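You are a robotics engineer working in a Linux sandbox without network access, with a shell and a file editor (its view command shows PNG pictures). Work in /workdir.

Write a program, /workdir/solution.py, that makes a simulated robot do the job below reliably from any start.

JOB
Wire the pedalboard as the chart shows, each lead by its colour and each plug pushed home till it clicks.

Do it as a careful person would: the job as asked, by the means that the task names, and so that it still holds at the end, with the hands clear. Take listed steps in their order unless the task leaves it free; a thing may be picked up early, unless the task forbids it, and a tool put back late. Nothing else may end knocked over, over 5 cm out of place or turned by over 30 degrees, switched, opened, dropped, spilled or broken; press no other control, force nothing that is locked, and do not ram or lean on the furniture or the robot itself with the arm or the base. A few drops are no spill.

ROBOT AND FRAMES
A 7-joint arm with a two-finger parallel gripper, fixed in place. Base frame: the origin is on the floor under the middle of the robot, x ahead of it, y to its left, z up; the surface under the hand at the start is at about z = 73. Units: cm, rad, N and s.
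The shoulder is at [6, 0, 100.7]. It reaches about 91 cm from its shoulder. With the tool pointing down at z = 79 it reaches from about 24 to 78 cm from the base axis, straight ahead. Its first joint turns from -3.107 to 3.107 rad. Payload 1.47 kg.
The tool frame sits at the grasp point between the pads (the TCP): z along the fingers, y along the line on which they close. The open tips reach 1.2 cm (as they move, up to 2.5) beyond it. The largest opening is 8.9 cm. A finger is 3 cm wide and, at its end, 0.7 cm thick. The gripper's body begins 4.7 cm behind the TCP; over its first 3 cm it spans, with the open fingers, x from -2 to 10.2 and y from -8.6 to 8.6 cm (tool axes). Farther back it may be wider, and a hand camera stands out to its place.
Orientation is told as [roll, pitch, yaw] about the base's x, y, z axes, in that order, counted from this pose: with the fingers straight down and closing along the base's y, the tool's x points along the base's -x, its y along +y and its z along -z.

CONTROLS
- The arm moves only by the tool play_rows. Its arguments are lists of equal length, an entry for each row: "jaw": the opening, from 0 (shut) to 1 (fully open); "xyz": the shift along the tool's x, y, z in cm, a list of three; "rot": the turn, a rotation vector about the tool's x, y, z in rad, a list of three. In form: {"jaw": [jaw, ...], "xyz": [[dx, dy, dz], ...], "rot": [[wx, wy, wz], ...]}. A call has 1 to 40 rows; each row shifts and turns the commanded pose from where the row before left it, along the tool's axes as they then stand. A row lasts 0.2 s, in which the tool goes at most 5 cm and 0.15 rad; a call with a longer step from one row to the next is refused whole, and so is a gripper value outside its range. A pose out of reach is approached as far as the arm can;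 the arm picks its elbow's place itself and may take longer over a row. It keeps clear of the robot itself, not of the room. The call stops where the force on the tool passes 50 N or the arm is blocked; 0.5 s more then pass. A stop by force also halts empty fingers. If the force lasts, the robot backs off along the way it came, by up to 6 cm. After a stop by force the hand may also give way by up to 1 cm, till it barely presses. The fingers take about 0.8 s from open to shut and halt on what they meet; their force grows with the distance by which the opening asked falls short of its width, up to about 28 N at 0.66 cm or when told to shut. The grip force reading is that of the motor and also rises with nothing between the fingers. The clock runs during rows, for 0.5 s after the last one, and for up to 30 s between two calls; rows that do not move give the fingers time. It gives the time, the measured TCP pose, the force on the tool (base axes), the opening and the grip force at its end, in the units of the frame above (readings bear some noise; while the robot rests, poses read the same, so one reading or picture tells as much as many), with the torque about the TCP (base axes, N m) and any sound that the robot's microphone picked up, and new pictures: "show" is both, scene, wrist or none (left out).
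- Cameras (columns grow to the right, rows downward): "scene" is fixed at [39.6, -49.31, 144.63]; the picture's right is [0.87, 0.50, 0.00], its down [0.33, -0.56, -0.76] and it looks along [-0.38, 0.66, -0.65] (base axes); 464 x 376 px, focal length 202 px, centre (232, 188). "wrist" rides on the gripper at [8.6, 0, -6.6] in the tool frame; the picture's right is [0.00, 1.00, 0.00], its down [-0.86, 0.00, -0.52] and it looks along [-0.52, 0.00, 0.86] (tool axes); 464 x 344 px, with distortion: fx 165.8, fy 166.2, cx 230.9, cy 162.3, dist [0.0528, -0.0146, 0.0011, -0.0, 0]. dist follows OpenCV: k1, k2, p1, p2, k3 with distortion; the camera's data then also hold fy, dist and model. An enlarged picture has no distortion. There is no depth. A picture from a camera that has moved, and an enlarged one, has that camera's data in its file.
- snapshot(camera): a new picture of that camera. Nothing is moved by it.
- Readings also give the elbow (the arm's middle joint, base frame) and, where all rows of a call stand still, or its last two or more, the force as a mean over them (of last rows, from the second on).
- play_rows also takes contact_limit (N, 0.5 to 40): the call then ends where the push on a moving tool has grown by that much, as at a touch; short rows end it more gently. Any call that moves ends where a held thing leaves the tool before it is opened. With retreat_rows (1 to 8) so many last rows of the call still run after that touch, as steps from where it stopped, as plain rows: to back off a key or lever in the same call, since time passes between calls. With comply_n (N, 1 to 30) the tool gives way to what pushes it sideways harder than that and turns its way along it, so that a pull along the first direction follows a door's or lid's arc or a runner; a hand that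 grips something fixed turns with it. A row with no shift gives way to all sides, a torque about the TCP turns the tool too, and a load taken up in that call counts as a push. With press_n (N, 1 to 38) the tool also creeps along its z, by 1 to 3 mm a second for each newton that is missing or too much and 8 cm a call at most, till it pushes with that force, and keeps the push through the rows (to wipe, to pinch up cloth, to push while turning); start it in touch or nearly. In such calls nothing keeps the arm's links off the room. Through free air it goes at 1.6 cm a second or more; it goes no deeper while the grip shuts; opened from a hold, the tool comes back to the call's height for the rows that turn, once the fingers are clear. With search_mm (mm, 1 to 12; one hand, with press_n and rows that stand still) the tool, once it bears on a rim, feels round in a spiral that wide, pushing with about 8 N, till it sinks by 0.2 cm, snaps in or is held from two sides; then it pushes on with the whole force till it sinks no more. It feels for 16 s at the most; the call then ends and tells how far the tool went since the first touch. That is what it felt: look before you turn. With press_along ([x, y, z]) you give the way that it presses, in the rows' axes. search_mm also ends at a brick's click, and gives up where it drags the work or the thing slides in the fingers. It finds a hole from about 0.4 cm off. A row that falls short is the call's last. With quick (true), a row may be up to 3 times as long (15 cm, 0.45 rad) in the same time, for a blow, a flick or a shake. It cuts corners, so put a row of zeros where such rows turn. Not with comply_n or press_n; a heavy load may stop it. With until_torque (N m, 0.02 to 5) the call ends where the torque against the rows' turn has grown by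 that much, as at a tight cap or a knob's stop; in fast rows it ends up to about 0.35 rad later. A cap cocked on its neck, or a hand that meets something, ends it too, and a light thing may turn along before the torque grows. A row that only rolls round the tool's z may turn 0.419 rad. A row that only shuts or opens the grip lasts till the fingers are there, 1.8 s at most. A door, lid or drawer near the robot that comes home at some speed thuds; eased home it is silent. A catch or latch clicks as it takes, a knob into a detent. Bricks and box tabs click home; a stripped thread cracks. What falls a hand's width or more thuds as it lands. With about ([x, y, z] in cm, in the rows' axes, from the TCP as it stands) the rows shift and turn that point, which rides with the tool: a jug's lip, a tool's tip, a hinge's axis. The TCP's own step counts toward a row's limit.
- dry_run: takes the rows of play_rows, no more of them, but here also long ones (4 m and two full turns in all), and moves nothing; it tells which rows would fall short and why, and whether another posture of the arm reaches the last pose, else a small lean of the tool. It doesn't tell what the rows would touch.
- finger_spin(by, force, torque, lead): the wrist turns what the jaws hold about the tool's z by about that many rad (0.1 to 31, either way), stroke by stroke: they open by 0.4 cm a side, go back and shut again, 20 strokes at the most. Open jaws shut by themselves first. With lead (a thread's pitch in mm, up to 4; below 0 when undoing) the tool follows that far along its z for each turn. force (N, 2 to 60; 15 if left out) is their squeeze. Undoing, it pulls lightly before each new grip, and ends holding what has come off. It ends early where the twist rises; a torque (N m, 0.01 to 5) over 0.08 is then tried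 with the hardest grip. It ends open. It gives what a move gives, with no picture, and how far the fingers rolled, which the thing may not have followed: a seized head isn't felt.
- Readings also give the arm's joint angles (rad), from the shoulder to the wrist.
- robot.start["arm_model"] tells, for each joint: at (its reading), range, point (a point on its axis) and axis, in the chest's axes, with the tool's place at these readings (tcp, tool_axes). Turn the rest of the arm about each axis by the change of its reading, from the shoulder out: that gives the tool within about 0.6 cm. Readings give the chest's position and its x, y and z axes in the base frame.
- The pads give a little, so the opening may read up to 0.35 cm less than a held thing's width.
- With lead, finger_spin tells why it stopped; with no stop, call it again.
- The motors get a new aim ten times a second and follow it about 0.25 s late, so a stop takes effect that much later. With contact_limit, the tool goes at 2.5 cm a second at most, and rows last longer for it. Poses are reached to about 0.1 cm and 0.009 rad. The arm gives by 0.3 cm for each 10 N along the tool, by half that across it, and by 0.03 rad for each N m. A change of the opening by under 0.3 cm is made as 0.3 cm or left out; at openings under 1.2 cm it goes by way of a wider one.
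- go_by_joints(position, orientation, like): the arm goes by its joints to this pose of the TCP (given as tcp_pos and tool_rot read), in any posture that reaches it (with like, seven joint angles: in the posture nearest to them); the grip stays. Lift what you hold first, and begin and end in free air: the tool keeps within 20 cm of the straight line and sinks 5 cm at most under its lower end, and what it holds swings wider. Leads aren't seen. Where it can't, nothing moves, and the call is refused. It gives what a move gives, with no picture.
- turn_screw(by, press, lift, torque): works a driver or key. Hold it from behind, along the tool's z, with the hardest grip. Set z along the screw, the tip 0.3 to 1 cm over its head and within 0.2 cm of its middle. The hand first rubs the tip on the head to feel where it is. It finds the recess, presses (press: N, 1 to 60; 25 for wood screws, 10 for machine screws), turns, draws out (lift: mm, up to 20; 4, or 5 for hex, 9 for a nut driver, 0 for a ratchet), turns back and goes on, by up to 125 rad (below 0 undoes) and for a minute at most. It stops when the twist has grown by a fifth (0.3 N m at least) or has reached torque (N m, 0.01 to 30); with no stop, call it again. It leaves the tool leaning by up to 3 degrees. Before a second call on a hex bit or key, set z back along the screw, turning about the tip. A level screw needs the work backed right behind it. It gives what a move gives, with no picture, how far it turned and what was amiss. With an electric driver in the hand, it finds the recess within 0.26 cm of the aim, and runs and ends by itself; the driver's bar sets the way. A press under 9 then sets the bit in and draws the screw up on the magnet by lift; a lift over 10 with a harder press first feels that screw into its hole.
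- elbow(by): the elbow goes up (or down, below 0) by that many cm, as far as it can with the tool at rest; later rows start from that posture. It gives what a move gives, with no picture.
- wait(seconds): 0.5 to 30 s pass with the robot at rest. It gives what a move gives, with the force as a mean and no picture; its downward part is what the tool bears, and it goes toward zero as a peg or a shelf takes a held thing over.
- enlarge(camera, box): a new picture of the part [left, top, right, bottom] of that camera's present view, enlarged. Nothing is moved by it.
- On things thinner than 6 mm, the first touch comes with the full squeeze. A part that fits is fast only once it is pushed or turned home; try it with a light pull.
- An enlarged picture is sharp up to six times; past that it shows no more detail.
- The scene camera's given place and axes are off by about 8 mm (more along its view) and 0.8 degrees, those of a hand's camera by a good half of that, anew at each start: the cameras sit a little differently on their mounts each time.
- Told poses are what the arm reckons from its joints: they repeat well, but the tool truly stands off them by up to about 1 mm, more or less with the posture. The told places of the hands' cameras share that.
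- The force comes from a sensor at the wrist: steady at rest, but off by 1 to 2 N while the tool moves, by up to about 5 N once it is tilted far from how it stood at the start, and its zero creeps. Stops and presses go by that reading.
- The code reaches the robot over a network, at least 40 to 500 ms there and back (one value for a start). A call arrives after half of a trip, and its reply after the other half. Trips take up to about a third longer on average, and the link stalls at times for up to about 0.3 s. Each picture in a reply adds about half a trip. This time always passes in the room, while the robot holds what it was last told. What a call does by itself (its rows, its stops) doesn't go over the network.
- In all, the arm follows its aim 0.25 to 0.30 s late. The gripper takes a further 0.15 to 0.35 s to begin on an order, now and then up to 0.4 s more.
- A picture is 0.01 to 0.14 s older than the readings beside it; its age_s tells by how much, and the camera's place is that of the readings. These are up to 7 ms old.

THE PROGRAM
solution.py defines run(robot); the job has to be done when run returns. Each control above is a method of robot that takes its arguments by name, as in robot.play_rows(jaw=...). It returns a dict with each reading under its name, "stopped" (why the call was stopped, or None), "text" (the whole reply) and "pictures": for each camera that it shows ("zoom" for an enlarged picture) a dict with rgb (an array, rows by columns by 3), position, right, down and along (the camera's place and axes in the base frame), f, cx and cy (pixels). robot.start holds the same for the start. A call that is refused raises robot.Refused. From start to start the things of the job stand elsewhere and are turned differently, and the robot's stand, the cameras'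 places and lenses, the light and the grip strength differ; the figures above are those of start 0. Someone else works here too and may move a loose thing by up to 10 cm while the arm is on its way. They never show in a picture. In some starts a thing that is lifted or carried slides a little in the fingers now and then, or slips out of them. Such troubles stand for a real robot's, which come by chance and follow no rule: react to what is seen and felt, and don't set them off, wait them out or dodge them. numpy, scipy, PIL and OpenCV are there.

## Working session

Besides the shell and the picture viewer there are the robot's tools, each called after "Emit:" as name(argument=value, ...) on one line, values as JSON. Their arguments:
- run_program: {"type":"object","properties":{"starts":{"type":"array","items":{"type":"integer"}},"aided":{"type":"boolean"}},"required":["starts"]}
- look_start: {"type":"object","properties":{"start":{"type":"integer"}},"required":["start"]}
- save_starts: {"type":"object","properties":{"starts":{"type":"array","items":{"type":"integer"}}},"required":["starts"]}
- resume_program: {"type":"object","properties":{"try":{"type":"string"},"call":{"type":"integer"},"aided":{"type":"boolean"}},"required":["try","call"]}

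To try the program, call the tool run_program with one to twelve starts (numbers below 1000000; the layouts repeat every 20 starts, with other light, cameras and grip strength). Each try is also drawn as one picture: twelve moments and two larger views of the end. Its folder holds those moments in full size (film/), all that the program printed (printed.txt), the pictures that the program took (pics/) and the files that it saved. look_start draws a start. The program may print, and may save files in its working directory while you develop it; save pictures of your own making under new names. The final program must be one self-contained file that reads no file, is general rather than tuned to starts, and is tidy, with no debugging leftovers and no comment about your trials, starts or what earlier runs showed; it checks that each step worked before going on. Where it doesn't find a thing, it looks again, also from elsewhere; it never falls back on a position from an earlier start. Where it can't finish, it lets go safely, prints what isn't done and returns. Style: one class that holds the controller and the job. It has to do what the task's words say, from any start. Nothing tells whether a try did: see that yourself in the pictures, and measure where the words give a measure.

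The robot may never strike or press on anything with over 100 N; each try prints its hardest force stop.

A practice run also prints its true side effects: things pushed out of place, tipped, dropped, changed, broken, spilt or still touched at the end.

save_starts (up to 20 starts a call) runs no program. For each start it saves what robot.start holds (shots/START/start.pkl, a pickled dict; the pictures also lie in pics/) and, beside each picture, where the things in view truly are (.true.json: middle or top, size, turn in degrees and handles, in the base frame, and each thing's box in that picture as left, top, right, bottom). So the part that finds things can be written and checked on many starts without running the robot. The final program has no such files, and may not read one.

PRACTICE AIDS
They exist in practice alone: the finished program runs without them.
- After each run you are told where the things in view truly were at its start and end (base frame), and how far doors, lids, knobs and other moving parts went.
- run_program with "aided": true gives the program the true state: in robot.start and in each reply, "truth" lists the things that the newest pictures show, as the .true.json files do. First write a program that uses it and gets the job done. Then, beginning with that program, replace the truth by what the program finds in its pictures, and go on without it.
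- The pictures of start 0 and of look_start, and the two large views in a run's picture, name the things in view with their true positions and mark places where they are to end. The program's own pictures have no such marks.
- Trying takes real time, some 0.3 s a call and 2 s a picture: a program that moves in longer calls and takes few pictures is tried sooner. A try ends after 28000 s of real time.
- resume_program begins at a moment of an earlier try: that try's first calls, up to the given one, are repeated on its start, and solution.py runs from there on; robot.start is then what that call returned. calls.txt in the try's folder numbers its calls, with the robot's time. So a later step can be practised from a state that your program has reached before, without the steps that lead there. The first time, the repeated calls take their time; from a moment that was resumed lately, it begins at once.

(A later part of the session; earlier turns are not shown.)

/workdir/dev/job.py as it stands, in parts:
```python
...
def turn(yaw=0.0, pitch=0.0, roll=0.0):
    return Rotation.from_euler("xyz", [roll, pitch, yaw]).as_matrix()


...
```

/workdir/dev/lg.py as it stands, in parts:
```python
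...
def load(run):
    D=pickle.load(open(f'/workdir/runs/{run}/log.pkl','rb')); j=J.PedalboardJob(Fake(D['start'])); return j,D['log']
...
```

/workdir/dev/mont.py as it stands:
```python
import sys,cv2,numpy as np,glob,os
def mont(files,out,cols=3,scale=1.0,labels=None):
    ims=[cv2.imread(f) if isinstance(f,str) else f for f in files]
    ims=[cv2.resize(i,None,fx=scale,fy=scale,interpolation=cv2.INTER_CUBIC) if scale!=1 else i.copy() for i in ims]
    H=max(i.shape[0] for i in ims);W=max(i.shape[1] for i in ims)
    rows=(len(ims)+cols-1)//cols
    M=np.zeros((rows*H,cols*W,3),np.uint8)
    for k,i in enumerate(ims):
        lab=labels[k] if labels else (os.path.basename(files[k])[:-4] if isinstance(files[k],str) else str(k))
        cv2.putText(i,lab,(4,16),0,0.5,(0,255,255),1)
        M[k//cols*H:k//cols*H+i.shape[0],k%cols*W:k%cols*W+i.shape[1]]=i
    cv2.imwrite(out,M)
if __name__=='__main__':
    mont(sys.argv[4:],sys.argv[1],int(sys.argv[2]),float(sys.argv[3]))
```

View /workdir/dev/a.png

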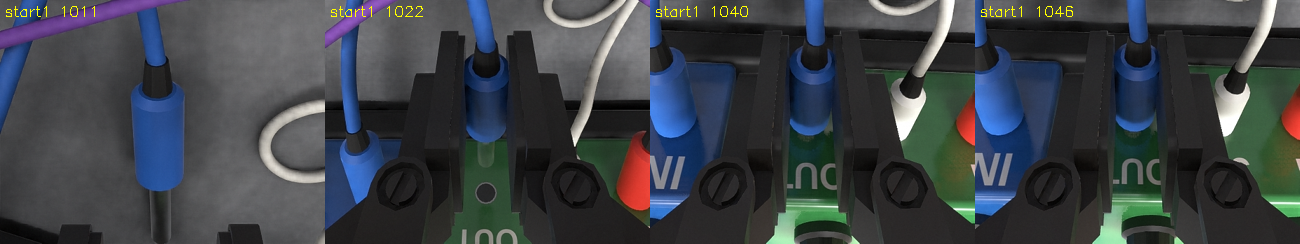

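```bash
cd /workdir/dev; cat > t26.py <<'EOF'
from lg import *
import glob,os
np.set_printoptions(precision=1,suppress=True,linewidth=200)
good=[];bad=[]
for r in sorted(glob.glob('/workdir/runs/01[2346]_start*')):
    j,L=load(os.path.basename(r)); cur=[]
    for e in L+[dict(stack=[],name='')]:
        if 'push_home' in e['stack'] and e['name']=='play_rows': cur.append(e)
        elif cur:
            f=np.array([(np.array(c['reply']['wrist_force'])-cur[1]['reply']['wrist_force'])@J.turn(c['yaw']) for c in cur[2:]])
            rk=[i for i,c in enumerate(cur[2:]) if 'rock' in c['stack']]
            f=f[:rk[0]] if rk else f
            z=f[:,2]+0.33*f[:,0]; y=f[:,1]
            (bad if rk else good).append((z.min(),z.max(),y.min(),y.max())); cur=[]
print(len(good),np.percentile(good,[0,1,5,50,95,99,100],axis=0)); print(np.array(bad))
EOF
python3 t26.py
```

```text
271 [[-5.4 -2.2 -5.9 -2.7]
 [-3.6 -1.7 -5.  -2.2]
 [-2.8 -0.7 -3.9 -1.6]
 [-0.1  1.3 -1.2  0.3]
 [ 1.   2.5  0.9  2.6]
 [ 1.2  3.7  1.7  4. ]
 [ 1.8  4.3  1.9 23.1]]
[[ 1.5  4.3 -3.7 -1.4]
 [ 2.3  3.6 -4.1 -1.7]
 [-6.9 -0.5 -3.8 -0.3]
 [-1.9  1.3 -7.1 -0.2]
 [-4.5 -2.9 -2.7 -1.3]
 [ 1.1  2.4 -2.7 -1.8]
 [-2.7 -0.5  0.2  1. ]
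 [-0.5  0.5 -2.8 -2.3]
 [-0.2  2.  -2.3 -0.1]
 [-6.5 -0.  -1.2 -0.1]
 [-2.2 -0.1 -4.9 -0.1]
 [ 0.1  2.1 -1.7  0.1]
 [-0.7  0.6 -2.  -0.7]
 [-0.9  0.8 -2.7  0.2]
 [-1.4 -0.4 -0.5  0.8]
 [-2.3 -0.  -2.5  1.8]]
```

```bash
cd /workdir/dev; ls; wc -l job.py; sed -n 1,330p job.py
```

```text
__pycache__
a.png
b.png
base.py
build.sh
c.png
calls.py
coarse.py
exp1.py
exp2.py
exp3.py
final.sh
geo1.py
geo2.py
held.pkl
hooks.py
job.py
job_t.py
job_v1.py
job_v2.py
job_v3.py
job_v4.py
lg.py
m_scene0.png
m_scene1.png
m_wrist0.png
m_wrist1.png
mont.py
sh.py
solution_v4_final.py
t1.py
t10.py
t11.py
t12.py
t13.py
t14.py
t15.py
t16.py
t17.py
t18.py
t19.py
t2.py
t20.py
t21.py
t22.py
t23.py
t24.py
t25.py
t26.py
t3.py
t4.py
t5.py
t6.py
t7.py
t8.py
t9.py
1062 job.py
"""Wire the pedalboard as its chart shows. Units are cm, rad and N."""
from types import SimpleNamespace as Record

import cv2
import numpy as np
from scipy.ndimage import gaussian_filter1d, map_coordinates
from scipy.optimize import least_squares, minimize
from scipy.spatial.transform import Rotation

# The board's frame: origin in the middle of the row of sockets, x into the boxes, y to the left, z up.
BOXES = ("orange", "black", "green", "blue")
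BOX_Y = (15.9, 5.3, -5.3, -15.9)
SOCKETS = np.array([[0.0, y + dy, 0.0] for y in BOX_Y for dy in (3.0, 0.0, -3.0)])
TAKES_JACK = [box != "black" and i != 1 for box in BOXES for i in range(3)]
MAT_Z, BOX_TOP, KNOB_TOP = -4.8, 2.6, 4.1
USUAL_SOCKET_HEIGHT = 78.8
BOARD_SECTION = [(0.0, z) for z in np.linspace(MAT_Z, BOX_TOP, 9)] + [(x, KNOB_TOP) for x in np.arange(1.1, 13.0, 1.5)]
BOARD_POINTS = np.array([[x, y, z] for x, z in BOARD_SECTION for y in np.arange(-21.5, 21.6, 0.5)])
CHART_FOOT, CHART_SLOPE = np.array([13.6, 0.0, MAT_Z]), np.array([0.583, 0.0, 0.813])

# The plugs: the pin's length, the length and radius of the coloured body, the black boot's length, the cord's
# radius, and how far behind the body's front it is gripped.
JACK = Record(pin=3.0, length=3.2, radius=0.67, boot=0.94, cord=0.28, setback=2.25)
POWER = Record(pin=0.95, length=2.4, radius=0.55, boot=0.85, cord=0.18, setback=1.95)
STEM_RADIUS = 0.33

# Hue, its tolerance and the least saturation.
BOX_HUES = {"orange": (21, 9, 0.62), "green": (135, 30, 0.35), "blue": (218, 16, 0.5)}
LEAD_HUES = {"red": (2, 11, 0.4), "yellow": (54, 14, 0.38), "blue": (217, 16, 0.33), "purple": (273, 20, 0.27)}

FULL_OPENING = 8.88
FINGERTIPS = 2.5
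TRAVEL_HEIGHT = 14.0
SHOULDER = np.array([6.0, 0.0, 100.7])
OUT_OF_REACH = "out of reach"
CAMERA = np.array([8.6, 0.0, -6.6])
POINTING_DOWN = np.diag([-1.0, 1.0, -1.0])
UP = np.array([0.0, 0.0, 1.0])


class Trouble(Exception):
    """A step did not work."""


def turn(yaw=0.0, pitch=0.0, roll=0.0):
    return Rotation.from_euler("xyz", [roll, pitch, yaw]).as_matrix()


def wrap(angle):
    return (angle + np.pi) % (2 * np.pi) - np.pi


def ramp(value, middle, width):
    """A soft step from 0 to 1."""
    return np.clip((value - middle) / width + 0.5, 0.0, 1.0).astype(np.float32)


def hue_map(rgb, hue, tolerance, saturation):
    """How well each pixel has a colour, from 0 to 1."""
    hsv = cv2.cvtColor(np.asarray(rgb, np.float32) / 255, cv2.COLOR_RGB2HSV)
    off = np.abs((hsv[..., 0] - hue + 180) % 360 - 180)
    return ramp(-off, -tolerance, 6) * ramp(hsv[..., 1], saturation, 0.15) * ramp(hsv[..., 2], 0.08, 0.08)


def plane(origin, across, down, columns, rows):
    """The points of a grid in space, as rows by columns by 3."""
    return origin + columns[None, :, None] * np.asarray(across) + rows[:, None, None] * np.asarray(down)


def zone(heading, first, last, right, left, cell):
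    """A filter that averages over a rectangle, given along and across a heading."""
    span = np.arange(-32, 33) * cell
    along, across, _ = np.moveaxis(plane(np.zeros(3), [1, 0, 0], [0, 1, 0], span, span) @ turn(heading), -1, 0)
    inside = (along > first) & (along < last) & (across > right) & (across < left)
    return (inside / inside.sum()).astype(np.float32)


def heading_of(vector):
    return np.arctan2(vector[1], vector[0])


def apart(plug, other):
    return np.linalg.norm(plug.centre[:2] - other.centre[:2])


def axis_of(plug):
    return turn(plug.heading, plug.pitch)[:, 0]


def gap_to_hand(points, opening):
    """How far points in the tool's frame lie outside the gripper."""
    x, y, height = points[:, 0], np.abs(points[:, 1]), -points[:, 2]
    outer = np.interp(height, [-FINGERTIPS, -0.7, 1.67, 2.9, 4.0, 4.7],
                      [opening / 2 + 0.7, opening / 2 + 1.3, 2.8, 4.0, 6.0, 6.5])
    to_fingers = np.max([np.abs(x) - 1.6, (y - outer) * np.where(height > 1.67, 0.6, 1.0), opening / 2 - y,
                         -FINGERTIPS - height], 0)
    return np.minimum(to_fingers, np.max([-2.2 - x, x - 11.0, y - 6.5, 4.4 - height], 0))


def peak(score):
    """The highest value of a map and its (column, row), to a fraction of a cell."""
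    row, column = np.unravel_index(np.argmax(score), score.shape)
    place = np.array([column, row], float)
    for axis, line, at in ((0, score[row], column), (1, score[:, column], row)):
        if 0 < at < len(line) - 1:
            a, b, c = line[at - 1:at + 2]
            place[axis] += 0.5 * (a - c) / min(a - 2 * b + c, -1e-9)
    return float(score[row, column]), place


def highest(steps, scores):
    """Where a curve over some even steps is highest."""
    return steps[0] + (steps[1] - steps[0]) * peak(scores[None])[1][0]


class PedalboardJob:
    """The controller and the job."""

    def __init__(self, robot):
        self.robot = robot
        self.mount, self.aside = np.zeros(6), 0.0
        self.origin, self.yaw, self.height = np.zeros(3), 0.0, USUAL_SOCKET_HEIGHT
        self.jaw = 1.0
        self.grey = np.full(3, 120.0)
        self.leads = []
        self.held = None
        self.clicked = self.board_checked = False
        self.read(robot.start)
        self.aim, self.aim_axes = self.tcp, self.axes
        self.lens = lens = self.view(robot.start["pictures"]["wrist"])
        lens.position, lens.axes, lens.tool = (lens.position - self.tcp) @ self.axes, self.axes.T @ lens.axes, np.eye(3)

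    # ------------------------------------------------------------------ frames

    def place(self, point):
        """From the board's frame to the base frame."""
        return self.origin + np.asarray(point, float) @ turn(self.yaw).T

    def local(self, point):
        """From the base frame to the board's frame."""
        return (np.asarray(point, float) - self.origin) @ turn(self.yaw)

    def facing(self, heading=0.0, pitch=0.0, roll=0.0):
        """The tool's axes, with the camera behind the fingers and the heading counted from the board's x."""
        return turn(self.yaw + heading, pitch, roll) @ POINTING_DOWN

    # ------------------------------------------------------------------ moving

    def read(self, reply):
        self.reply = reply
        self.tcp = np.array(reply["tcp_pos"], float)
        self.axes = turn(*reply["tool_rot"][::-1]) @ POINTING_DOWN
        self.force = np.array(reply["wrist_force"], float)
        self.opening = reply["opening"]
        self.clicked |= any(sound in str(reply.get("heard")) for sound in ("snap", "click"))
        return reply

    def rows(self, poses, step, swing):
        """Rows that lead through some poses in straight lines, from the pose last asked for."""
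        rows, at, axes = [], self.aim, self.aim_axes
        for position, goal in poses:
            spin = Rotation.from_matrix(axes.T @ goal).as_rotvec()
            count = int(max(1, np.ceil(np.linalg.norm(position - at) / step), np.ceil(np.linalg.norm(spin) / swing)))
            shift = (position - at) / count
            for _ in range(count):
                rows.append(((axes.T @ shift).tolist(), (spin / count).tolist()))
                axes = axes @ Rotation.from_rotvec(spin / count).as_matrix()
            at, axes = position, goal
        return rows

    def arguments(self, rows):
        return dict(jaw=[self.jaw] * len(rows), xyz=[row[0] for row in rows], rot=[row[1] for row in rows])

    def follow(self, poses, step=3.0, swing=0.13, **options):
        """Go through some poses; tells why the arm stopped early, or None."""
        rows = self.rows(poses, step, swing)
        for first in range(0, len(rows), 40):
            reply = self.read(self.robot.play_rows(**self.arguments(rows[first:first + 40]), **options))
            if reply["stopped"] or OUT_OF_REACH in reply["text"]:
                self.aim, self.aim_axes = self.tcp, self.axes
                return reply["stopped"] or OUT_OF_REACH
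        self.aim, self.aim_axes = poses[-1]
        return None

    def go(self, position, axes=None, **options):
        return self.follow([(np.asarray(position, float), self.aim_axes if axes is None else axes)], **options)

    def feel_way(self, position, axes, limit, step):
        """Go to a pose unless something lasting is in the way; tells whether the hand got there."""
        before = self.force
        for _ in range(4):
            stopped = self.go(position, axes, step=step, swing=0.12, contact_limit=limit)
            if not stopped:
                return True
            if stopped == OUT_OF_REACH or np.linalg.norm(self.force - before) > 0.6 * limit:
                break
        return False

    def can_follow(self, poses):
        return "short" not in self.robot.dry_run(**self.arguments(self.rows(poses, 8.0, 0.4)))["text"]

    def open_to(self, width):
        self.jaw = width / FULL_OPENING
        self.go(self.aim)

    def bearing(self, position):
        """The direction from the shoulder to a place, counted from the board's x."""
        return wrap(heading_of(position - SHOULDER) - self.yaw)

    def travel(self, position, heading, side, pitch=0.0, roll=0.0):
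        """With an empty hand, go high over the work to a pose.

        The hand faces the board near either end of its last joint's range; side, 1 or -1, tells which end.
        """
        safe = self.origin[2] + TRAVEL_HEIGHT
        if self.tcp[2] < safe - 0.5:
            self.go([*self.aim[:2], safe])
        above = np.array([*position[:2], max(position[2], safe)])
        wrist, joints = side * np.pi + self.bearing(above) - heading, self.reply["joint angles"]
        axes = self.facing(heading, pitch, roll)
        way = [(above, axes), (position, axes)]
        # Past the wrist's range the elbow swings out; unless the arm leans forward, that runs joint 1 to its end.
        lean = abs(wrist) > 2.95 and wrist * heading_of(above - SHOULDER) < 0
        if abs(joints[6] - wrist) > 2.4 or abs(joints[2]) > 0.7 or (lean and joints[1] < 0.1):
            self.wind_wrist(above, np.clip(wrist, -2.7, 2.7), 50.0 if lean else 36.0)
            if lean:
                way.insert(0, (self.aim, axes))
        stopped = self.follow(way, step=4.0)
        if stopped and stopped != OUT_OF_REACH:
            raise Trouble(f"the arm was stopped on its way ({stopped})")
        # Rows are relative, so small errors add up unless they are taken out.
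        self.aim = self.tcp + np.clip(self.aim - self.tcp, -0.08, 0.08)

    def wind_wrist(self, near, angle, least_distance):
        """Go by the joints to an easy posture near a place, with the elbow up and the last joint at an angle."""
        azimuth = heading_of(near - SHOULDER)
        distance = np.clip(np.linalg.norm((near - SHOULDER)[:2]), least_distance, 55.0)
        yaw = float(wrap(azimuth - angle - np.pi))
        for rise in (0.0, 4.0, 10.0, 16.0):
            position = np.array([*(SHOULDER + distance * turn(azimuth)[:, 0])[:2], near[2] + rise])
            if rise:
                self.go([*self.aim[:2], max(self.aim[2], position[2])])
            try:
                self.read(self.robot.go_by_joints(position=position.tolist(), orientation=[0.0, 0.0, yaw],
                                                  like=[float(azimuth), -0.1, 0.0, 2.1, 0.0, 1.1, float(angle)]))
            except self.robot.Refused:
                continue
            arrived = position, turn(yaw) @ POINTING_DOWN
            self.aim, self.aim_axes = (self.tcp, self.axes) if self.reply["stopped"] else arrived
            return
        raise Trouble("the wrist could not be wound round")

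    def put_camera(self, point, heading=0.0, pitch=0.0, roll=0.0, slack=0.3):
        """Bring the hand's camera to a point of the board's frame. The heading may give way by the slack."""
        side = 1 if self.reply["joint angles"][6] > 0 else -1
        position = self.place(point) - self.facing(heading, pitch, roll) @ CAMERA
        excess = side * (self.bearing(position) - heading) + 0.2
        if excess > slack:
            side = -side
        heading += side * max(side * (self.bearing(position) - heading) + 0.2, 0.0)
        self.travel(self.place(point) - self.facing(heading, pitch, roll) @ CAMERA, heading, side, pitch, roll)

    # ------------------------------------------------------------------ seeing

    def view(self, picture, on_hand=True):
        u, _, vt = np.linalg.svd(np.array([picture["right"], picture["down"], picture["along"]]).T)
        return Record(rgb=picture["rgb"], position=np.array(picture["position"], float), axes=u @ vt,
                      focal=np.array([picture["f"], picture.get("fy", picture["f"])]),
                      centre=np.array([picture["cx"], picture["cy"]]), dist=picture.get("dist"),
                      tool=self.axes if on_hand else None)

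    def camera(self, view, mount=None):
        """The place and axes of a view's camera, set right for how it sits on the hand."""
        if view.tool is None:
            return view.position, view.axes
        mount = self.mount if mount is None else mount
        return view.position + view.tool @ mount[:3], view.axes @ Rotation.from_rotvec(mount[3:]).as_matrix()

    def project(self, view, points, mount=None):
        position, axes = self.camera(view, mount)
        seen = (points - position) @ axes
        xy = seen[..., :2] / np.maximum(seen[..., 2:], 1e-3)
        if view.dist is not None:
            k1, k2, p1, p2, k3 = view.dist
            x, y = np.clip(xy[..., :1], -2, 2), np.clip(xy[..., 1:], -2, 2)
            r2 = np.minimum(x * x + y * y, 3.5)
            skew = np.concatenate([2 * p1 * x * y + p2 * (r2 + 2 * x * x), p1 * (r2 + 2 * y * y) + 2 * p2 * x * y], -1)
            xy = xy * (1 + r2 * (k1 + r2 * (k2 + r2 * k3))) + skew
        return xy * view.focal + view.centre

    def sample(self, view, points, image=None):
        """What a view shows at a grid of points; zero outside the picture."""
        pixels = np.clip(self.project(view, points), -99, 9999).astype(np.float32)
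        image = view.rgb if image is None else image
        return cv2.remap(image.astype(np.float32), pixels[..., 0], pixels[..., 1], cv2.INTER_LINEAR)

    def shows(self, view, points, margin=0):
        pixels = self.project(view, points)
        return np.all((pixels >= margin) & (pixels <= np.array(view.rgb.shape[1::-1]) - 1 - margin), axis=-1)

    def snapshot(self, camera="wrist"):
        return self.view(self.robot.snapshot(camera=camera)["pictures"][camera], camera == "wrist")

    def enlarge(self, points, margin=8):
        """An enlarged picture from the hand's camera of the part that holds these points."""
        pixels = self.project(self.lens, (np.asarray(points) - self.tcp) @ self.axes)
        size = np.array(self.lens.rgb.shape[1::-1])
        low, high = np.clip(pixels.min(0) - margin, 0, size), np.clip(pixels.max(0) + margin, 0, size)
        half = np.maximum((high - low) / 2, size / 11)
        middle = np.clip((low + high) / 2, half, size - half)
        box = [int(round(edge)) for edge in (*(middle - half), *(middle + half))]
        return self.view(self.robot.enlarge(camera="wrist", box=box)["pictures"]["zoom"])

    # ------------------------------------------------------------------ the board

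    def guess_board(self, views):
        """Take a rough pose of the board from the tops of its coloured boxes; tells whether they were seen."""
        span = np.arange(-110.0, 111.0)
        floor = plane(UP * (USUAL_SOCKET_HEIGHT + BOX_TOP), [1, 0, 0], [0, 1, 0], span, span)
        found = {name: sum(self.sample(view, floor, hue_map(view.rgb, *hue)) for view in views) / len(views)
                 for name, hue in BOX_HUES.items()}
        near = plane(np.zeros(3), [1, 0, 0], [0, 1, 0], span[82:-82], span[82:-82])
        yaws, scores = np.radians(np.arange(0, 360, 4)), []
        for yaw in yaws:
            x, y, _ = np.moveaxis(near @ turn(yaw), -1, 0)
            roots = []
            for name, seen in found.items():
                beyond = np.maximum(np.abs(x - 6.0) - 6.0, np.abs(y - BOX_Y[BOXES.index(name)]) - 4.7)
                top, rim = beyond < 0, (beyond >= 0) & (beyond < 3)
                fit = cv2.filter2D(seen, -1, (top / top.sum() - 0.7 * rim / rim.sum()).astype(np.float32))
```

```bash
cd /workdir/dev; sed -n 330,720p job.py
```

```text
                fit = cv2.filter2D(seen, -1, (top / top.sum() - 0.7 * rim / rim.sum()).astype(np.float32))
                roots.append(np.sqrt(np.maximum(fit, 0)))
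            faces_robot = (floor @ turn(yaw))[..., 0] > np.maximum(0.5 * np.hypot(*floor.T[:2]).T, 30)
            scores.append(np.mean(roots, 0) ** 2 * faces_robot)
        k, row, column = np.unravel_index(np.argmax(scores), np.shape(scores))
        self.origin, self.yaw = np.array([span[column], span[row], USUAL_SOCKET_HEIGHT]), wrap(yaws[k])
        return scores[k][row, column] > 0.15

    def ring_maps(self, view, radii, half_width=22.0, half_height=1.7, middle=0.0, cell=0.04):
        """How much each point of the boxes' front looks like a socket's ring, for each of some radii."""
        columns, rows = np.arange(-half_width, half_width, cell) + middle, np.arange(-half_height, half_height, cell)
        grid = self.place(plane(np.zeros(3), [0, 1, 0], UP, columns, rows))
        grey = self.sample(view, grid, view.rgb.min(2))
        reach = int(0.56 / cell)
        distance = np.hypot(*np.mgrid[-reach:reach + 1, -reach:reach + 1]) * cell
        inside = self.shows(view, grid).astype(np.uint8)
        whole = cv2.erode(inside, np.ones((2 * reach + 1,) * 2, np.uint8), borderValue=0)
        grey += np.indices(grey.shape).sum(0) % 2 * 4
        maps = [np.pad(cv2.matchTemplate(grey, np.exp(-((distance - radius) / 0.055) ** 2).astype(np.float32),
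                                         cv2.TM_CCOEFF_NORMED), reach) * whole for radius in radii]
        return Record(maps=maps, corner=np.array([columns[0], rows[0]]), cell=cell)

    def empty_sockets(self):
        return [index for index in range(len(SOCKETS)) if not any(index in lead.plugged for lead in self.leads)]

    def find_rings(self, view, slack):
        """The sockets that a view shows, each with its pixel. All may be off together by the slack."""
        rings = self.ring_maps(view, (0.36, 0.41), half_height=slack + 0.9, half_width=20.0 + slack)
        reach, windows = int(slack / rings.cell) + 5, []
        for socket, jack in zip(SOCKETS, TAKES_JACK):
            column, row = np.round((socket[1:] - rings.corner) / rings.cell).astype(int)
            window = rings.maps[jack][row - reach:row + reach + 1, column - reach:column + reach + 1]
            windows.append((window, rings.corner + rings.cell * np.array([column - reach, row - reach])))
        together = sum(cv2.dilate(np.maximum(window - 0.35, 0), np.ones((7, 7), np.uint8)) for window, _ in windows)
        common = np.round(peak(cv2.GaussianBlur(together, (0, 0), 2.0))[1]).astype(int)
        low, found = np.maximum(common - 10, 0), {}
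        for index, (window, corner) in enumerate(windows):
            score, at = peak(window[low[1]:common[1] + 11, low[0]:common[0] + 11])
            if score > 0.6 and index in self.empty_sockets():
                found[index] = self.project(view, self.place([0.0, *(corner + rings.cell * (low + at))]))
        return found

    def fit_board(self, sightings, with_mount):
        """Fit the board's pose, and the camera's seat on the hand if asked, to the rings seen in some views."""
        sightings = [(view, list(found), np.array(list(found.values()))) for view, found in sightings if found]
        height, leeway = (USUAL_SOCKET_HEIGHT, 3.0) if with_mount else (self.height, 0.05)

        def misfit(x):
            mount, errors = (x[4:10] if with_mount else self.mount), x[10:].reshape(-1, 3)
            parts = [x[4:7] / 0.6, x[7:10] / 0.012, errors.ravel() / 0.05, [(x[2] - height) / leeway]]
            for (view, indices, pixels), error in zip(sightings, errors):
                points = x[:3] + error + SOCKETS[indices] @ turn(x[3]).T
                parts.append((self.project(view, points, mount) - pixels).ravel() / 0.6)
            return np.concatenate(parts)

        first = np.r_[self.origin, self.yaw, self.mount, np.zeros(3 * len(sightings))]
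        fit = least_squares(misfit, first, loss="soft_l1", f_scale=2.0, x_scale="jac")
        self.origin, self.yaw = fit.x[:3], fit.x[3]
        if with_mount:
            self.mount, self.height = fit.x[4:10], fit.x[2]
        return np.sqrt(np.mean(fit.fun ** 2))

    def lock_on_board(self, eye):
        """From a rough pose of the board to a close one, by its row of rings; gives the views' sightings."""
        self.put_camera(eye, pitch=-0.35)
        views = [self.enlarge(self.place([[0, 0, -4], [0, sign * 22, -4], [0, sign * 22, 4]])) for sign in (1, -1)]
        shifts, yaws = np.arange(-4.0, 4.0, 0.25), np.arange(-0.14, 0.14, 0.01)
        grid = np.stack(np.meshgrid(shifts, shifts, np.arange(-2.0, 2.1, 0.4)), -1).reshape(-1, 3)
        points = np.array([grid[:, None] + SOCKETS[self.empty_sockets()] @ turn(yaw).T for yaw in yaws], np.float32)
        seen = np.zeros(points.shape[:-1], np.float32)
        for view in views:
            rings = self.ring_maps(view, (0.31, 0.36, 0.41, 0.47), half_width=27.0, half_height=5.0, cell=0.05)
            score = cv2.dilate(ramp(np.max(rings.maps, 0), 0.6, 0.2), np.ones((13, 13), np.uint8))
            score = cv2.GaussianBlur(score, (0, 0), 5.0)
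            eye = self.local(self.camera(view)[0])
            on_front = eye[1:] + (points - eye)[..., 1:] * (eye[0] / (eye[0] - points[..., :1]))
            cells = np.round((on_front - rings.corner) / rings.cell).astype(int)
            cells = np.clip(cells, 0, np.array(score.shape[::-1]) - 1)
            seen = np.maximum(seen, score[cells[..., 1], cells[..., 0]])
        k, best = np.unravel_index(seen.sum(-1).argmax(), seen.shape[:-1])
        self.origin, self.yaw = self.place(grid[best]), self.yaw + yaws[k]
        return [(view, self.find_rings(view, 0.6)) for view in views]

    def calibrate(self, sightings):
        """Look at the sockets with the hand turned several ways, to learn how the camera sits on it."""
        side = np.sign(self.reply["joint angles"][6]) or 1
        for point, heading, pitch, roll in (([-13.0, 0.0, 15.0], 0.0, 0.3, 0.0),
                                            ([-15.0, -4 * side, 14.0], 0.3 * side, -0.2, 0.4),
                                            ([-15.0, -4 * side, 14.0], 0.3 * side, -0.2, -0.4),
                                            ([-12.0, -12 * side, 14.0], 1.3 * side, 0.0, 0.0),
                                            ([-12.0, 12 * side, 14.0], -1.3 * side, 0.0, 0.0),
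                                            ([-18.0, 0.0, 9.0], -0.3 * side, -0.6, 0.0)):
            self.put_camera(point, heading, pitch, roll)
            view = self.enlarge(self.place([[0, y, z] for y in (-9, 9) for z in (-1, 1)]))
            sightings.append((view, self.find_rings(view, 1.1)))
            error = self.fit_board(sightings, with_mount=True)
        return error < 2.0 and sum(len(found) >= 2 for _, found in sightings) >= 6

    def look_round(self, first):
        """Some views to begin with, then pictures from high up of one part of the room after another."""
        yield first
        for azimuth in (0.8, 0.0, -0.8, 0.8, 1.6):
            self.yaw = azimuth
            self.travel(turn(azimuth) @ [42.0, 0.0, self.robot.start["tcp_pos"][2]], 0.6, 1)
            yield [self.snapshot(), self.snapshot("scene")]

    def overview(self):
        self.put_camera([-17.0, 0.0, 35.0])
        return [self.snapshot()]

    def find_board(self, first):
        """Measure the board's pose; the first time, the camera's seat on the hand as well."""
        for views in self.look_round(first):
            for eye in ([-18.0, 0.0, 13.0], [-16.0, 2.5, 15.0]):
                if not self.guess_board(views):
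                    break
                before, views = self.origin, self.overview()
                if self.guess_board(views) and np.linalg.norm(self.origin - before) < 6.0:
                    sightings = self.lock_on_board(eye)
                    seen = list({index for _, found in sightings for index in found})
                    if len(seen) < 0.6 * len(self.empty_sockets()) or np.ptp(SOCKETS[seen, 1]) < 20.0:
                        continue
                    if self.fit_board(sightings, with_mount=False) < 2.0 if self.leads else self.calibrate(sightings):
                        return
        raise Trouble("the pedalboard was not found")

    # ------------------------------------------------------------------ the chart

    def chart_wiring(self, view):
        """The sockets that the chart joins, by colour; None if it is not made out."""
        grid = plane(CHART_FOOT, [0, -1, 0], CHART_SLOPE, np.arange(-23.0, 23.0, 0.1), np.arange(6.0, 30.0, 0.1))
        sheet = self.sample(view, self.place(grid))
        sheet *= 220 / np.percentile(sheet.reshape(-1, 3), 80, axis=0)
        ink = {colour: hue_map(sheet, *hue) for colour, hue in LEAD_HUES.items()}
        wiring = {}
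        for number, box in enumerate(BOXES):
            block = hue_map(sheet, *BOX_HUES[box]) if box in BOX_HUES else ramp(-sheet.max(2), -95, 30)
            score, at = peak(cv2.blur(block, (96, 94), borderType=cv2.BORDER_CONSTANT))
            column, row = np.round(at).astype(int)
            if score < 0.4 or row < 60 or not 40 < column < sheet.shape[1] - 40:
                return None
            for i in range(3):
                stub = np.s_[row - 58:row - 53, column + 29 * i - 38:column + 29 * i - 19]
                widths = {colour: seen[stub].mean(0).sum() for colour, seen in ink.items()}
                colour, shade = max(widths, key=widths.get), sheet[stub].mean((0, 2))
                if widths[colour] > 2.0:
                    wiring.setdefault(colour, []).append(3 * number + i)
                elif shade.min() < 0.87 * shade.max():
                    wiring.setdefault("white", []).append(3 * number + i)
        in_pairs = all(len(ends) == 2 and TAKES_JACK[ends[0]] == TAKES_JACK[ends[1]] for ends in wiring.values())
        return wiring if wiring and in_pairs else None

    def read_chart(self):
        corners = [CHART_FOOT + [0, y, 0] + up * CHART_SLOPE for y in (-23, 23) for up in (3, 31)]
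        for point, pitch in (([-5, 0, 33], -0.55), ([-2, 3, 35], -0.45), ([-8, -3, 30], -0.6)):
            self.put_camera(point, pitch=pitch)
            wiring = self.chart_wiring(self.enlarge(self.place(corners)))
            if wiring:
                self.leads = [Record(colour=colour, kind=JACK if TAKES_JACK[ends[0]] else POWER, free=ends,
                                     plugged=[], loose=[], last=None) for colour, ends in wiring.items()]
                return
        raise Trouble("the chart could not be read")

    # ------------------------------------------------------------------ finding plugs

    def paint(self, view):
        """Give a view a map for each lead's colour and one for black, with the mat taken as grey."""
        mat = self.place(plane(UP * MAT_Z, [1, 0, 0], [0, 1, 0], np.arange(-19, -1, 0.5), np.arange(-40, 40, 0.5)))
        seen = self.sample(view, mat)[self.shows(view, mat)]
        if len(seen) > 50:
            brightness = seen.sum(1)
            self.grey = np.median(seen[brightness > np.percentile(brightness, 40)], 0)
        rgb = view.rgb * (120 / self.grey).astype(np.float32)
        eye, axes = self.camera(view)
        per_cm = view.focal[0] * -axes[2, 2] / (eye[2] - self.origin[2] - MAT_Z)
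        small = cv2.resize(rgb.max(2), None, fx=4 / per_cm, fy=4 / per_cm, interpolation=cv2.INTER_AREA)
        ground = cv2.medianBlur(np.clip(small, 0, 255).astype(np.uint8), 17)
        ground = np.clip(cv2.resize(ground, rgb.shape[1::-1]), 70, 170).astype(np.float32)
        view.maps = {colour: hue_map(rgb, *hue) for colour, hue in LEAD_HUES.items()}
        view.maps["white"] = ramp(rgb.min(2) / ground, 1.2, 0.3) * ramp(rgb.min(2) / (rgb.max(2) + 1), 0.72, 0.1)
        view.maps["black"] = ramp(-rgb.max(2) / ground, -0.55, 0.3)
        return view

    def in_full_view(self, view, points):
        """Whether a view would show the whole of a plug at these points of the board's frame, clear of the fingers."""
        x, y, z = np.moveaxis((self.place(points) - view.position) @ view.tool, -1, 0)
        corners = [self.shows(view, self.place(points + [dx, dy, 0.0])) for dx in (-2.4, 2.4) for dy in (-2.4, 2.4)]
        return np.all(corners, 0) & ((x > -0.7 * z) | (np.abs(y) > 0.45 * z))

    def spot_plugs(self, view, lead, middle, reach):
        """The loose plugs of a lead that a view shows near a point, taken as lying on the mat; the best come first."""
        kind, cell = lead.kind, 0.1
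        xs = np.arange(max(middle[0] - reach - 3.0, -27.0), min(middle[0] + reach + 3.0, 15.0), cell)
        ys = np.arange(middle[1] - reach - 3.0, middle[1] + reach + 3.0, cell)
        grid = plane(UP * (MAT_Z + kind.radius), [1, 0, 0], [0, 1, 0], xs, ys)
        colour, black = (self.sample(view, self.place(grid), view.maps[name]) for name in (lead.colour, "black"))
        headings, scores, end, flank = np.radians(np.arange(0, 360, 10)), [], kind.length / 2, kind.radius
        for heading in headings:
            boot = zone(heading, -end - 0.7, -end - 0.25, -0.22, 0.22, cell)
            around = (0.15 * zone(heading, -end - 1.6, -end - 1.0, -0.15, 0.15, cell) - 0.3 * boot
                      - 0.3 * zone(heading, -end, end, flank + 0.2, flank + 0.5, cell)
                      - 0.3 * zone(heading, -end, end, -flank - 0.5, -flank - 0.2, cell)
                      - 0.2 * zone(heading, end + 0.3, end + 0.8, -flank, flank, cell))
            sides = [cv2.filter2D(colour, -1, around + zone(heading, 0.15 - end, end - 0.15, *edges, cell))
                     for edges in ((flank - 0.42, flank - 0.1), (0.1 - flank, 0.42 - flank))]
            scores.append(np.minimum(*sides) + 0.3 * cv2.filter2D(black, -1, boot))
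        best, which = np.max(scores, 0), np.argmax(scores, 0)
        best[(grid[..., 0] > -0.5) & (np.abs(grid[..., 1]) < 22.5)] = 0
        usable = self.in_full_view(view, grid) & (np.abs(grid - middle)[..., :2].max(-1) < reach)
        eye, plugs = self.local(self.camera(view)[0]), []
        for socket in lead.plugged:
            seated = SOCKETS[socket] - [end, 0, 0]
            behind = eye + (seated - eye) * (eye[2] - grid[0, 0, 2]) / (eye[2] - seated[2])
            best[np.linalg.norm(grid - behind, axis=-1) < 1.8] = 0
        while len(plugs) < len(lead.free) and best.max() > 0.8:
            at = np.unravel_index(best.argmax(), best.shape)
            if usable[at]:
                plugs.append(Record(lead=lead, centre=grid[at], heading=wrap(headings[which[at]]), pitch=0.0,
                                    view=view, likeness=best[at]))
            best[np.linalg.norm(grid - grid[at], axis=-1) < 1.3] = 0
        return plugs

    def outline_match(self, view, kind, colour, centre, axis):
        """How well the outline of a plug's body in this pose (base frame) lies on an edge of its colour."""
        to_eye = self.camera(view)[0] - centre
        side = np.cross(axis, to_eye)
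        side /= np.linalg.norm(side)
        points, outward = [], []
        for sign in (1, -1):
            end_on_show = sign * (axis @ to_eye) > kind.length / 2
            radius = STEM_RADIUS if end_on_show else kind.radius - 0.09
            angles = np.linspace(-0.22, 0.22, 7)[:, None] / radius
            arc = radius * (np.sin(angles) * side + np.cos(angles) * np.cross(side, axis))
            points += [sign * kind.length / 2 * axis + arc,
                       np.linspace(-0.38, 0.4, 9)[:, None] * kind.length * axis + sign * kind.radius * side]
            outward += [sign * axis] * 7 + [sign * side] * 9
        points, outward = np.concatenate(points), np.array(outward)
        steps = np.array([-0.22, -0.13, -0.05, 0.05, 0.13, 0.22])
        pixels = self.project(view, centre + points + steps[:, None, None] * outward)
        seen = map_coordinates(view.maps[colour], [pixels[..., 1], pixels[..., 0]], order=1)
        return seen[:3].mean() - seen[3:].mean()

    def plug_match(self, plug, views):
        centre, axis = self.place(plug.centre), turn(self.yaw) @ axis_of(plug)
        return np.mean([self.outline_match(view, plug.lead.kind, plug.lead.colour, centre, axis) for view in views])

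    def fit_plug(self, plug, views, flat):
        """Fit a plug's pose to some views; if flat, as lying on the mat. Gives the fitted plug with its score."""

        def posed(x):
            z, pitch = (MAT_Z + plug.lead.kind.radius, 0.0) if flat else x[3:]
            return Record(lead=plug.lead, centre=np.array([x[0], x[1], z]), heading=wrap(x[2]), pitch=pitch)

        x = np.array([*plug.centre[:2], plug.heading, plug.centre[2], plug.pitch])[:3 if flat else 5]
        for size in (1.0, 0.4):
            simplex = np.vstack([x, x + size * np.diag([0.2, 0.2, 0.12, 0.25, 0.15][:len(x)])])
            x = minimize(lambda trial: -self.plug_match(posed(trial), views), x, method="Nelder-Mead",
                         options=dict(initial_simplex=simplex, xatol=3e-3, fatol=1e-3)).x
        fitted = posed(x)
        fitted.score = self.plug_match(fitted, views)
        return fitted

    def look_down(self, eye, middle, reach):
        """A painted view of the mat around a point, with the camera at another."""
        self.put_camera(eye, slack=0.6)
        corners = [[x, middle[1] + y, MAT_Z] for x in (max(middle[0] - reach, -25), middle[0] + min(reach, 12))
                   for y in (-reach, reach)]
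        return self.paint(self.enlarge(self.place(corners), margin=0))

    def note_plugs(self, view, middle, reach):
        """Bring the list of loose plugs up to date with what a view shows near a point."""
        for lead in self.leads:
            if lead.free:
                seen = self.spot_plugs(view, lead, middle, reach)
                elsewhere = [plug for plug in lead.loose if all(apart(plug, other) > 1.5 for other in seen)
                             and (np.abs(plug.centre - middle)[:2].max() > reach - 0.5
                                  or not self.in_full_view(view, plug.centre))]
                lead.loose = sorted(seen + elsewhere, key=lambda plug: -plug.likeness)[:len(lead.free)]

    def survey(self, eye_x=-16.0):
        """Look over the whole mat for loose plugs."""
        for y in (-24.0, 0.0, 24.0) if self.local(self.tcp)[1] < 0 else (24.0, 0.0, -24.0):
            middle = np.array([-8.0, y, MAT_Z])
            self.note_plugs(self.look_down([eye_x, 0.85 * y, 21.0], middle, 17.0), middle, 17.0)

    # ------------------------------------------------------------------ taking a plug

    def obstacles(self, but=None):
        """Points of the board and the plugs that the hand has to miss, each with the room that it needs."""
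        points, room = [BOARD_POINTS], [np.full(len(BOARD_POINTS), 0.15)]
        for lead in self.leads:
            kind = lead.kind
            for socket in lead.plugged:
                points.append(SOCKETS[socket] - np.linspace(0, kind.length + kind.boot, 9)[:, None] * [1, 0, 0])
                room.append(np.r_[[kind.radius] * 7, 0.3, 0.3])
            for plug in lead.loose:
                if plug is not but:
                    along = np.linspace(-kind.length / 2 - kind.boot, kind.length / 2 + kind.pin, 9)
                    points.append(plug.centre + along[:, None] * axis_of(plug))
                    room.append(np.where(np.abs(along) < kind.length / 2 + 0.2, kind.radius, STEM_RADIUS))
        return np.concatenate(points), np.concatenate(room)

    def plan_grip(self, plug):
        """The most upright grip on a plug that leaves the hand room, in the board's frame."""
        kind, (points, room), grips = plug.lead.kind, self.obstacles(but=plug), []
        opening = 2 * kind.radius + 0.8
        for roll in (0.0, 0.06, -0.06, 0.12, -0.12, 0.17, -0.17, 0.22, -0.22):
            axes = turn(plug.heading, plug.pitch, roll) @ POINTING_DOWN
            off_mat = plug.centre[2] - MAT_Z - 1.5 * abs(np.sin(plug.pitch))
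            overlap = min(off_mat - 0.1 - (kind.radius + 1.0) * abs(np.sin(roll)), kind.radius + 0.1)
            position = plug.centre - axes @ [kind.length / 2 - kind.setback, 0.0, FINGERTIPS - overlap]
            gap = np.min(gap_to_hand((points - position) @ axes, opening) - room)
            grips.append(Record(position=position, axes=axes, roll=roll, opening=opening, gap=gap, overlap=overlap,
                                cost=abs(roll) + 2 * max(0.1 - gap, 0)))
        return min(grips, key=lambda grip: grip.cost)

    def hover(self, position, heading, opening, socket, roll=0.0):
        """Stand at a point of the board's frame, with the wrist wound to suit a socket if there is a choice."""
        position = self.place(position)
        askew = heading - self.bearing(position)
        side = np.sign(askew) if abs(askew) > 0.2 else -1 if self.bearing(self.place(SOCKETS[socket])) > 0 else 1
        self.jaw = opening / FULL_OPENING
        self.travel(position, heading, side, roll=roll)

    def close_look(self, plug, socket):
        """Measure a plug's pose from two sides; the hand ends over it."""
        lead = plug.lead
        eye = plug.centre + [-5.0, -5.0 if plug.centre[1] > 20 else 5.0 * np.sign(plug.centre[1] or 1), 0.0]
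        first = self.look_down([*eye[:2], 17.0], plug.centre, 9.0)
        self.note_plugs(first, plug.centre, 12.0)
        plug = min(lead.loose, key=lambda other: apart(plug, other), default=None)
        if plug is None or plug.view is not first:
            raise Trouble("the plug is not where it was")
        vars(plug).update(vars(self.fit_plug(plug, [first], flat=True)))
        grip = self.plan_grip(plug)
        if grip.gap < -0.6:
            lead.last = plug
            raise Trouble("there is no room to grip the plug")
        self.hover(grip.position - 7.0 * grip.axes[:, 2], plug.heading, grip.opening, socket, grip.roll)
        ray = self.local(self.camera(first)[0]) - plug.centre
        raised = [Record(lead=lead, centre=plug.centre + rise * ray / ray[2], heading=plug.heading, pitch=pitch)
                  for rise in np.arange(0.0, 5.0, 0.2) for pitch in (0.0, -0.35, 0.35)]
        square = np.array([[x, y, 0.0] for x in (-3.0, 3.0) for y in (-3.0, 3.0)]) @ turn(plug.heading).T
        views = [first, self.paint(self.enlarge(self.place([*(plug.centre + square), raised[-1].centre])))]
        flat = self.fit_plug(plug, views, flat=True)
        free = self.fit_plug(max(raised, key=lambda other: self.plug_match(other, views)), views, flat=False)
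        self._fits = flat, free
        off_mat = free.centre[2] > flat.centre[2] + 0.5 or abs(free.pitch) > 0.14
        fitted = free if off_mat and free.score > flat.score + 0.08 else flat
        if fitted.score < 0.55:
            raise Trouble("the plug is not clearly seen")
        vars(plug).update(vars(fitted))
        lead.last = plug
        return plug

    def take(self, plug):
        """Grip a plug that the hand stands over."""
        grip, lead = self.plan_grip(plug), plug.lead
        if grip.gap < -0.1 or abs(plug.pitch) > 0.5:
            raise Trouble("there is no room to grip the plug")
        position, axes = self.place(grip.position), turn(self.yaw) @ grip.axes
        self.go(position - 5.0 * axes[:, 2], axes)
        self.feel_way(position, axes, 5.0, 0.4)
        short = (position - self.tcp) @ self.axes
        if np.abs(short[:2]).max() > 0.3 or short[2] > max(grip.overlap - 0.15, 0.15):
            raise Trouble("something is in the way of the fingers")
        self.open_to(0.0)
        if abs(self.opening - 2 * lead.kind.radius) > 0.2:
            raise Trouble("the fingers did not close on the plug")
        centre = (self.place(plug.centre) - self.tcp) @ self.axes * [1, 0, 1]
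        self.held = Record(lead=lead, kind=lead.kind, heading=plug.heading, taken=centre, centre=centre, pitch=0.0)
        lead.loose = [other for other in lead.loose if other is not plug]

    def find_cord(self, lead, near):
        """A grip on a stretch of a lead's cord with no other cord over it, close to a point; None if none is seen."""
        middle, cell = np.array([np.clip(near[0], -13.0, -8.0), near[1], MAT_Z]), 0.1
        views = [self.look_down([middle[0] + x, middle[1] + y, 18.0], middle, 12.0)
                 for x, y in ((-7, -5), (-7, 5), (1, 0))]
        grids = [plane(middle + height * UP, [1, 0, 0], [0, 1, 0], *[np.arange(-12.0, 12.0, cell)] * 2)
                 for height in lead.kind.cord + np.arange(0.0, 7.0, 0.4)]
        cords = {other.colour: [np.min([self.sample(view, self.place(grid), view.maps[other.colour])
                                        for view in views], 0) for grid in grids] for other in self.leads}
        own = cords.pop(lead.colour)
        others, own_plan = np.max([np.zeros_like(own), *cords.values()], (0, 1)), np.max(own, 0)
        headings, options = np.radians(np.arange(-90, 90, 15)), []
        clutter = [3.0 * cv2.filter2D(others, -1, zone(heading, -2.0, 2.0, -1.5, 1.5, cell))
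                   + cv2.filter2D(own_plan, -1, zone(heading, -1.6, 1.6, 0.7, 1.7, cell))
                   + cv2.filter2D(own_plan, -1, zone(heading, -1.6, 1.6, -1.7, -0.7, cell)) for heading in headings]
        for grid, level in zip(grids[:10], own):
            scores = np.array([cv2.filter2D(level, -1, zone(heading, -1.3, 1.3, -0.12, 0.12, cell))
                               for heading in headings]) - clutter
```

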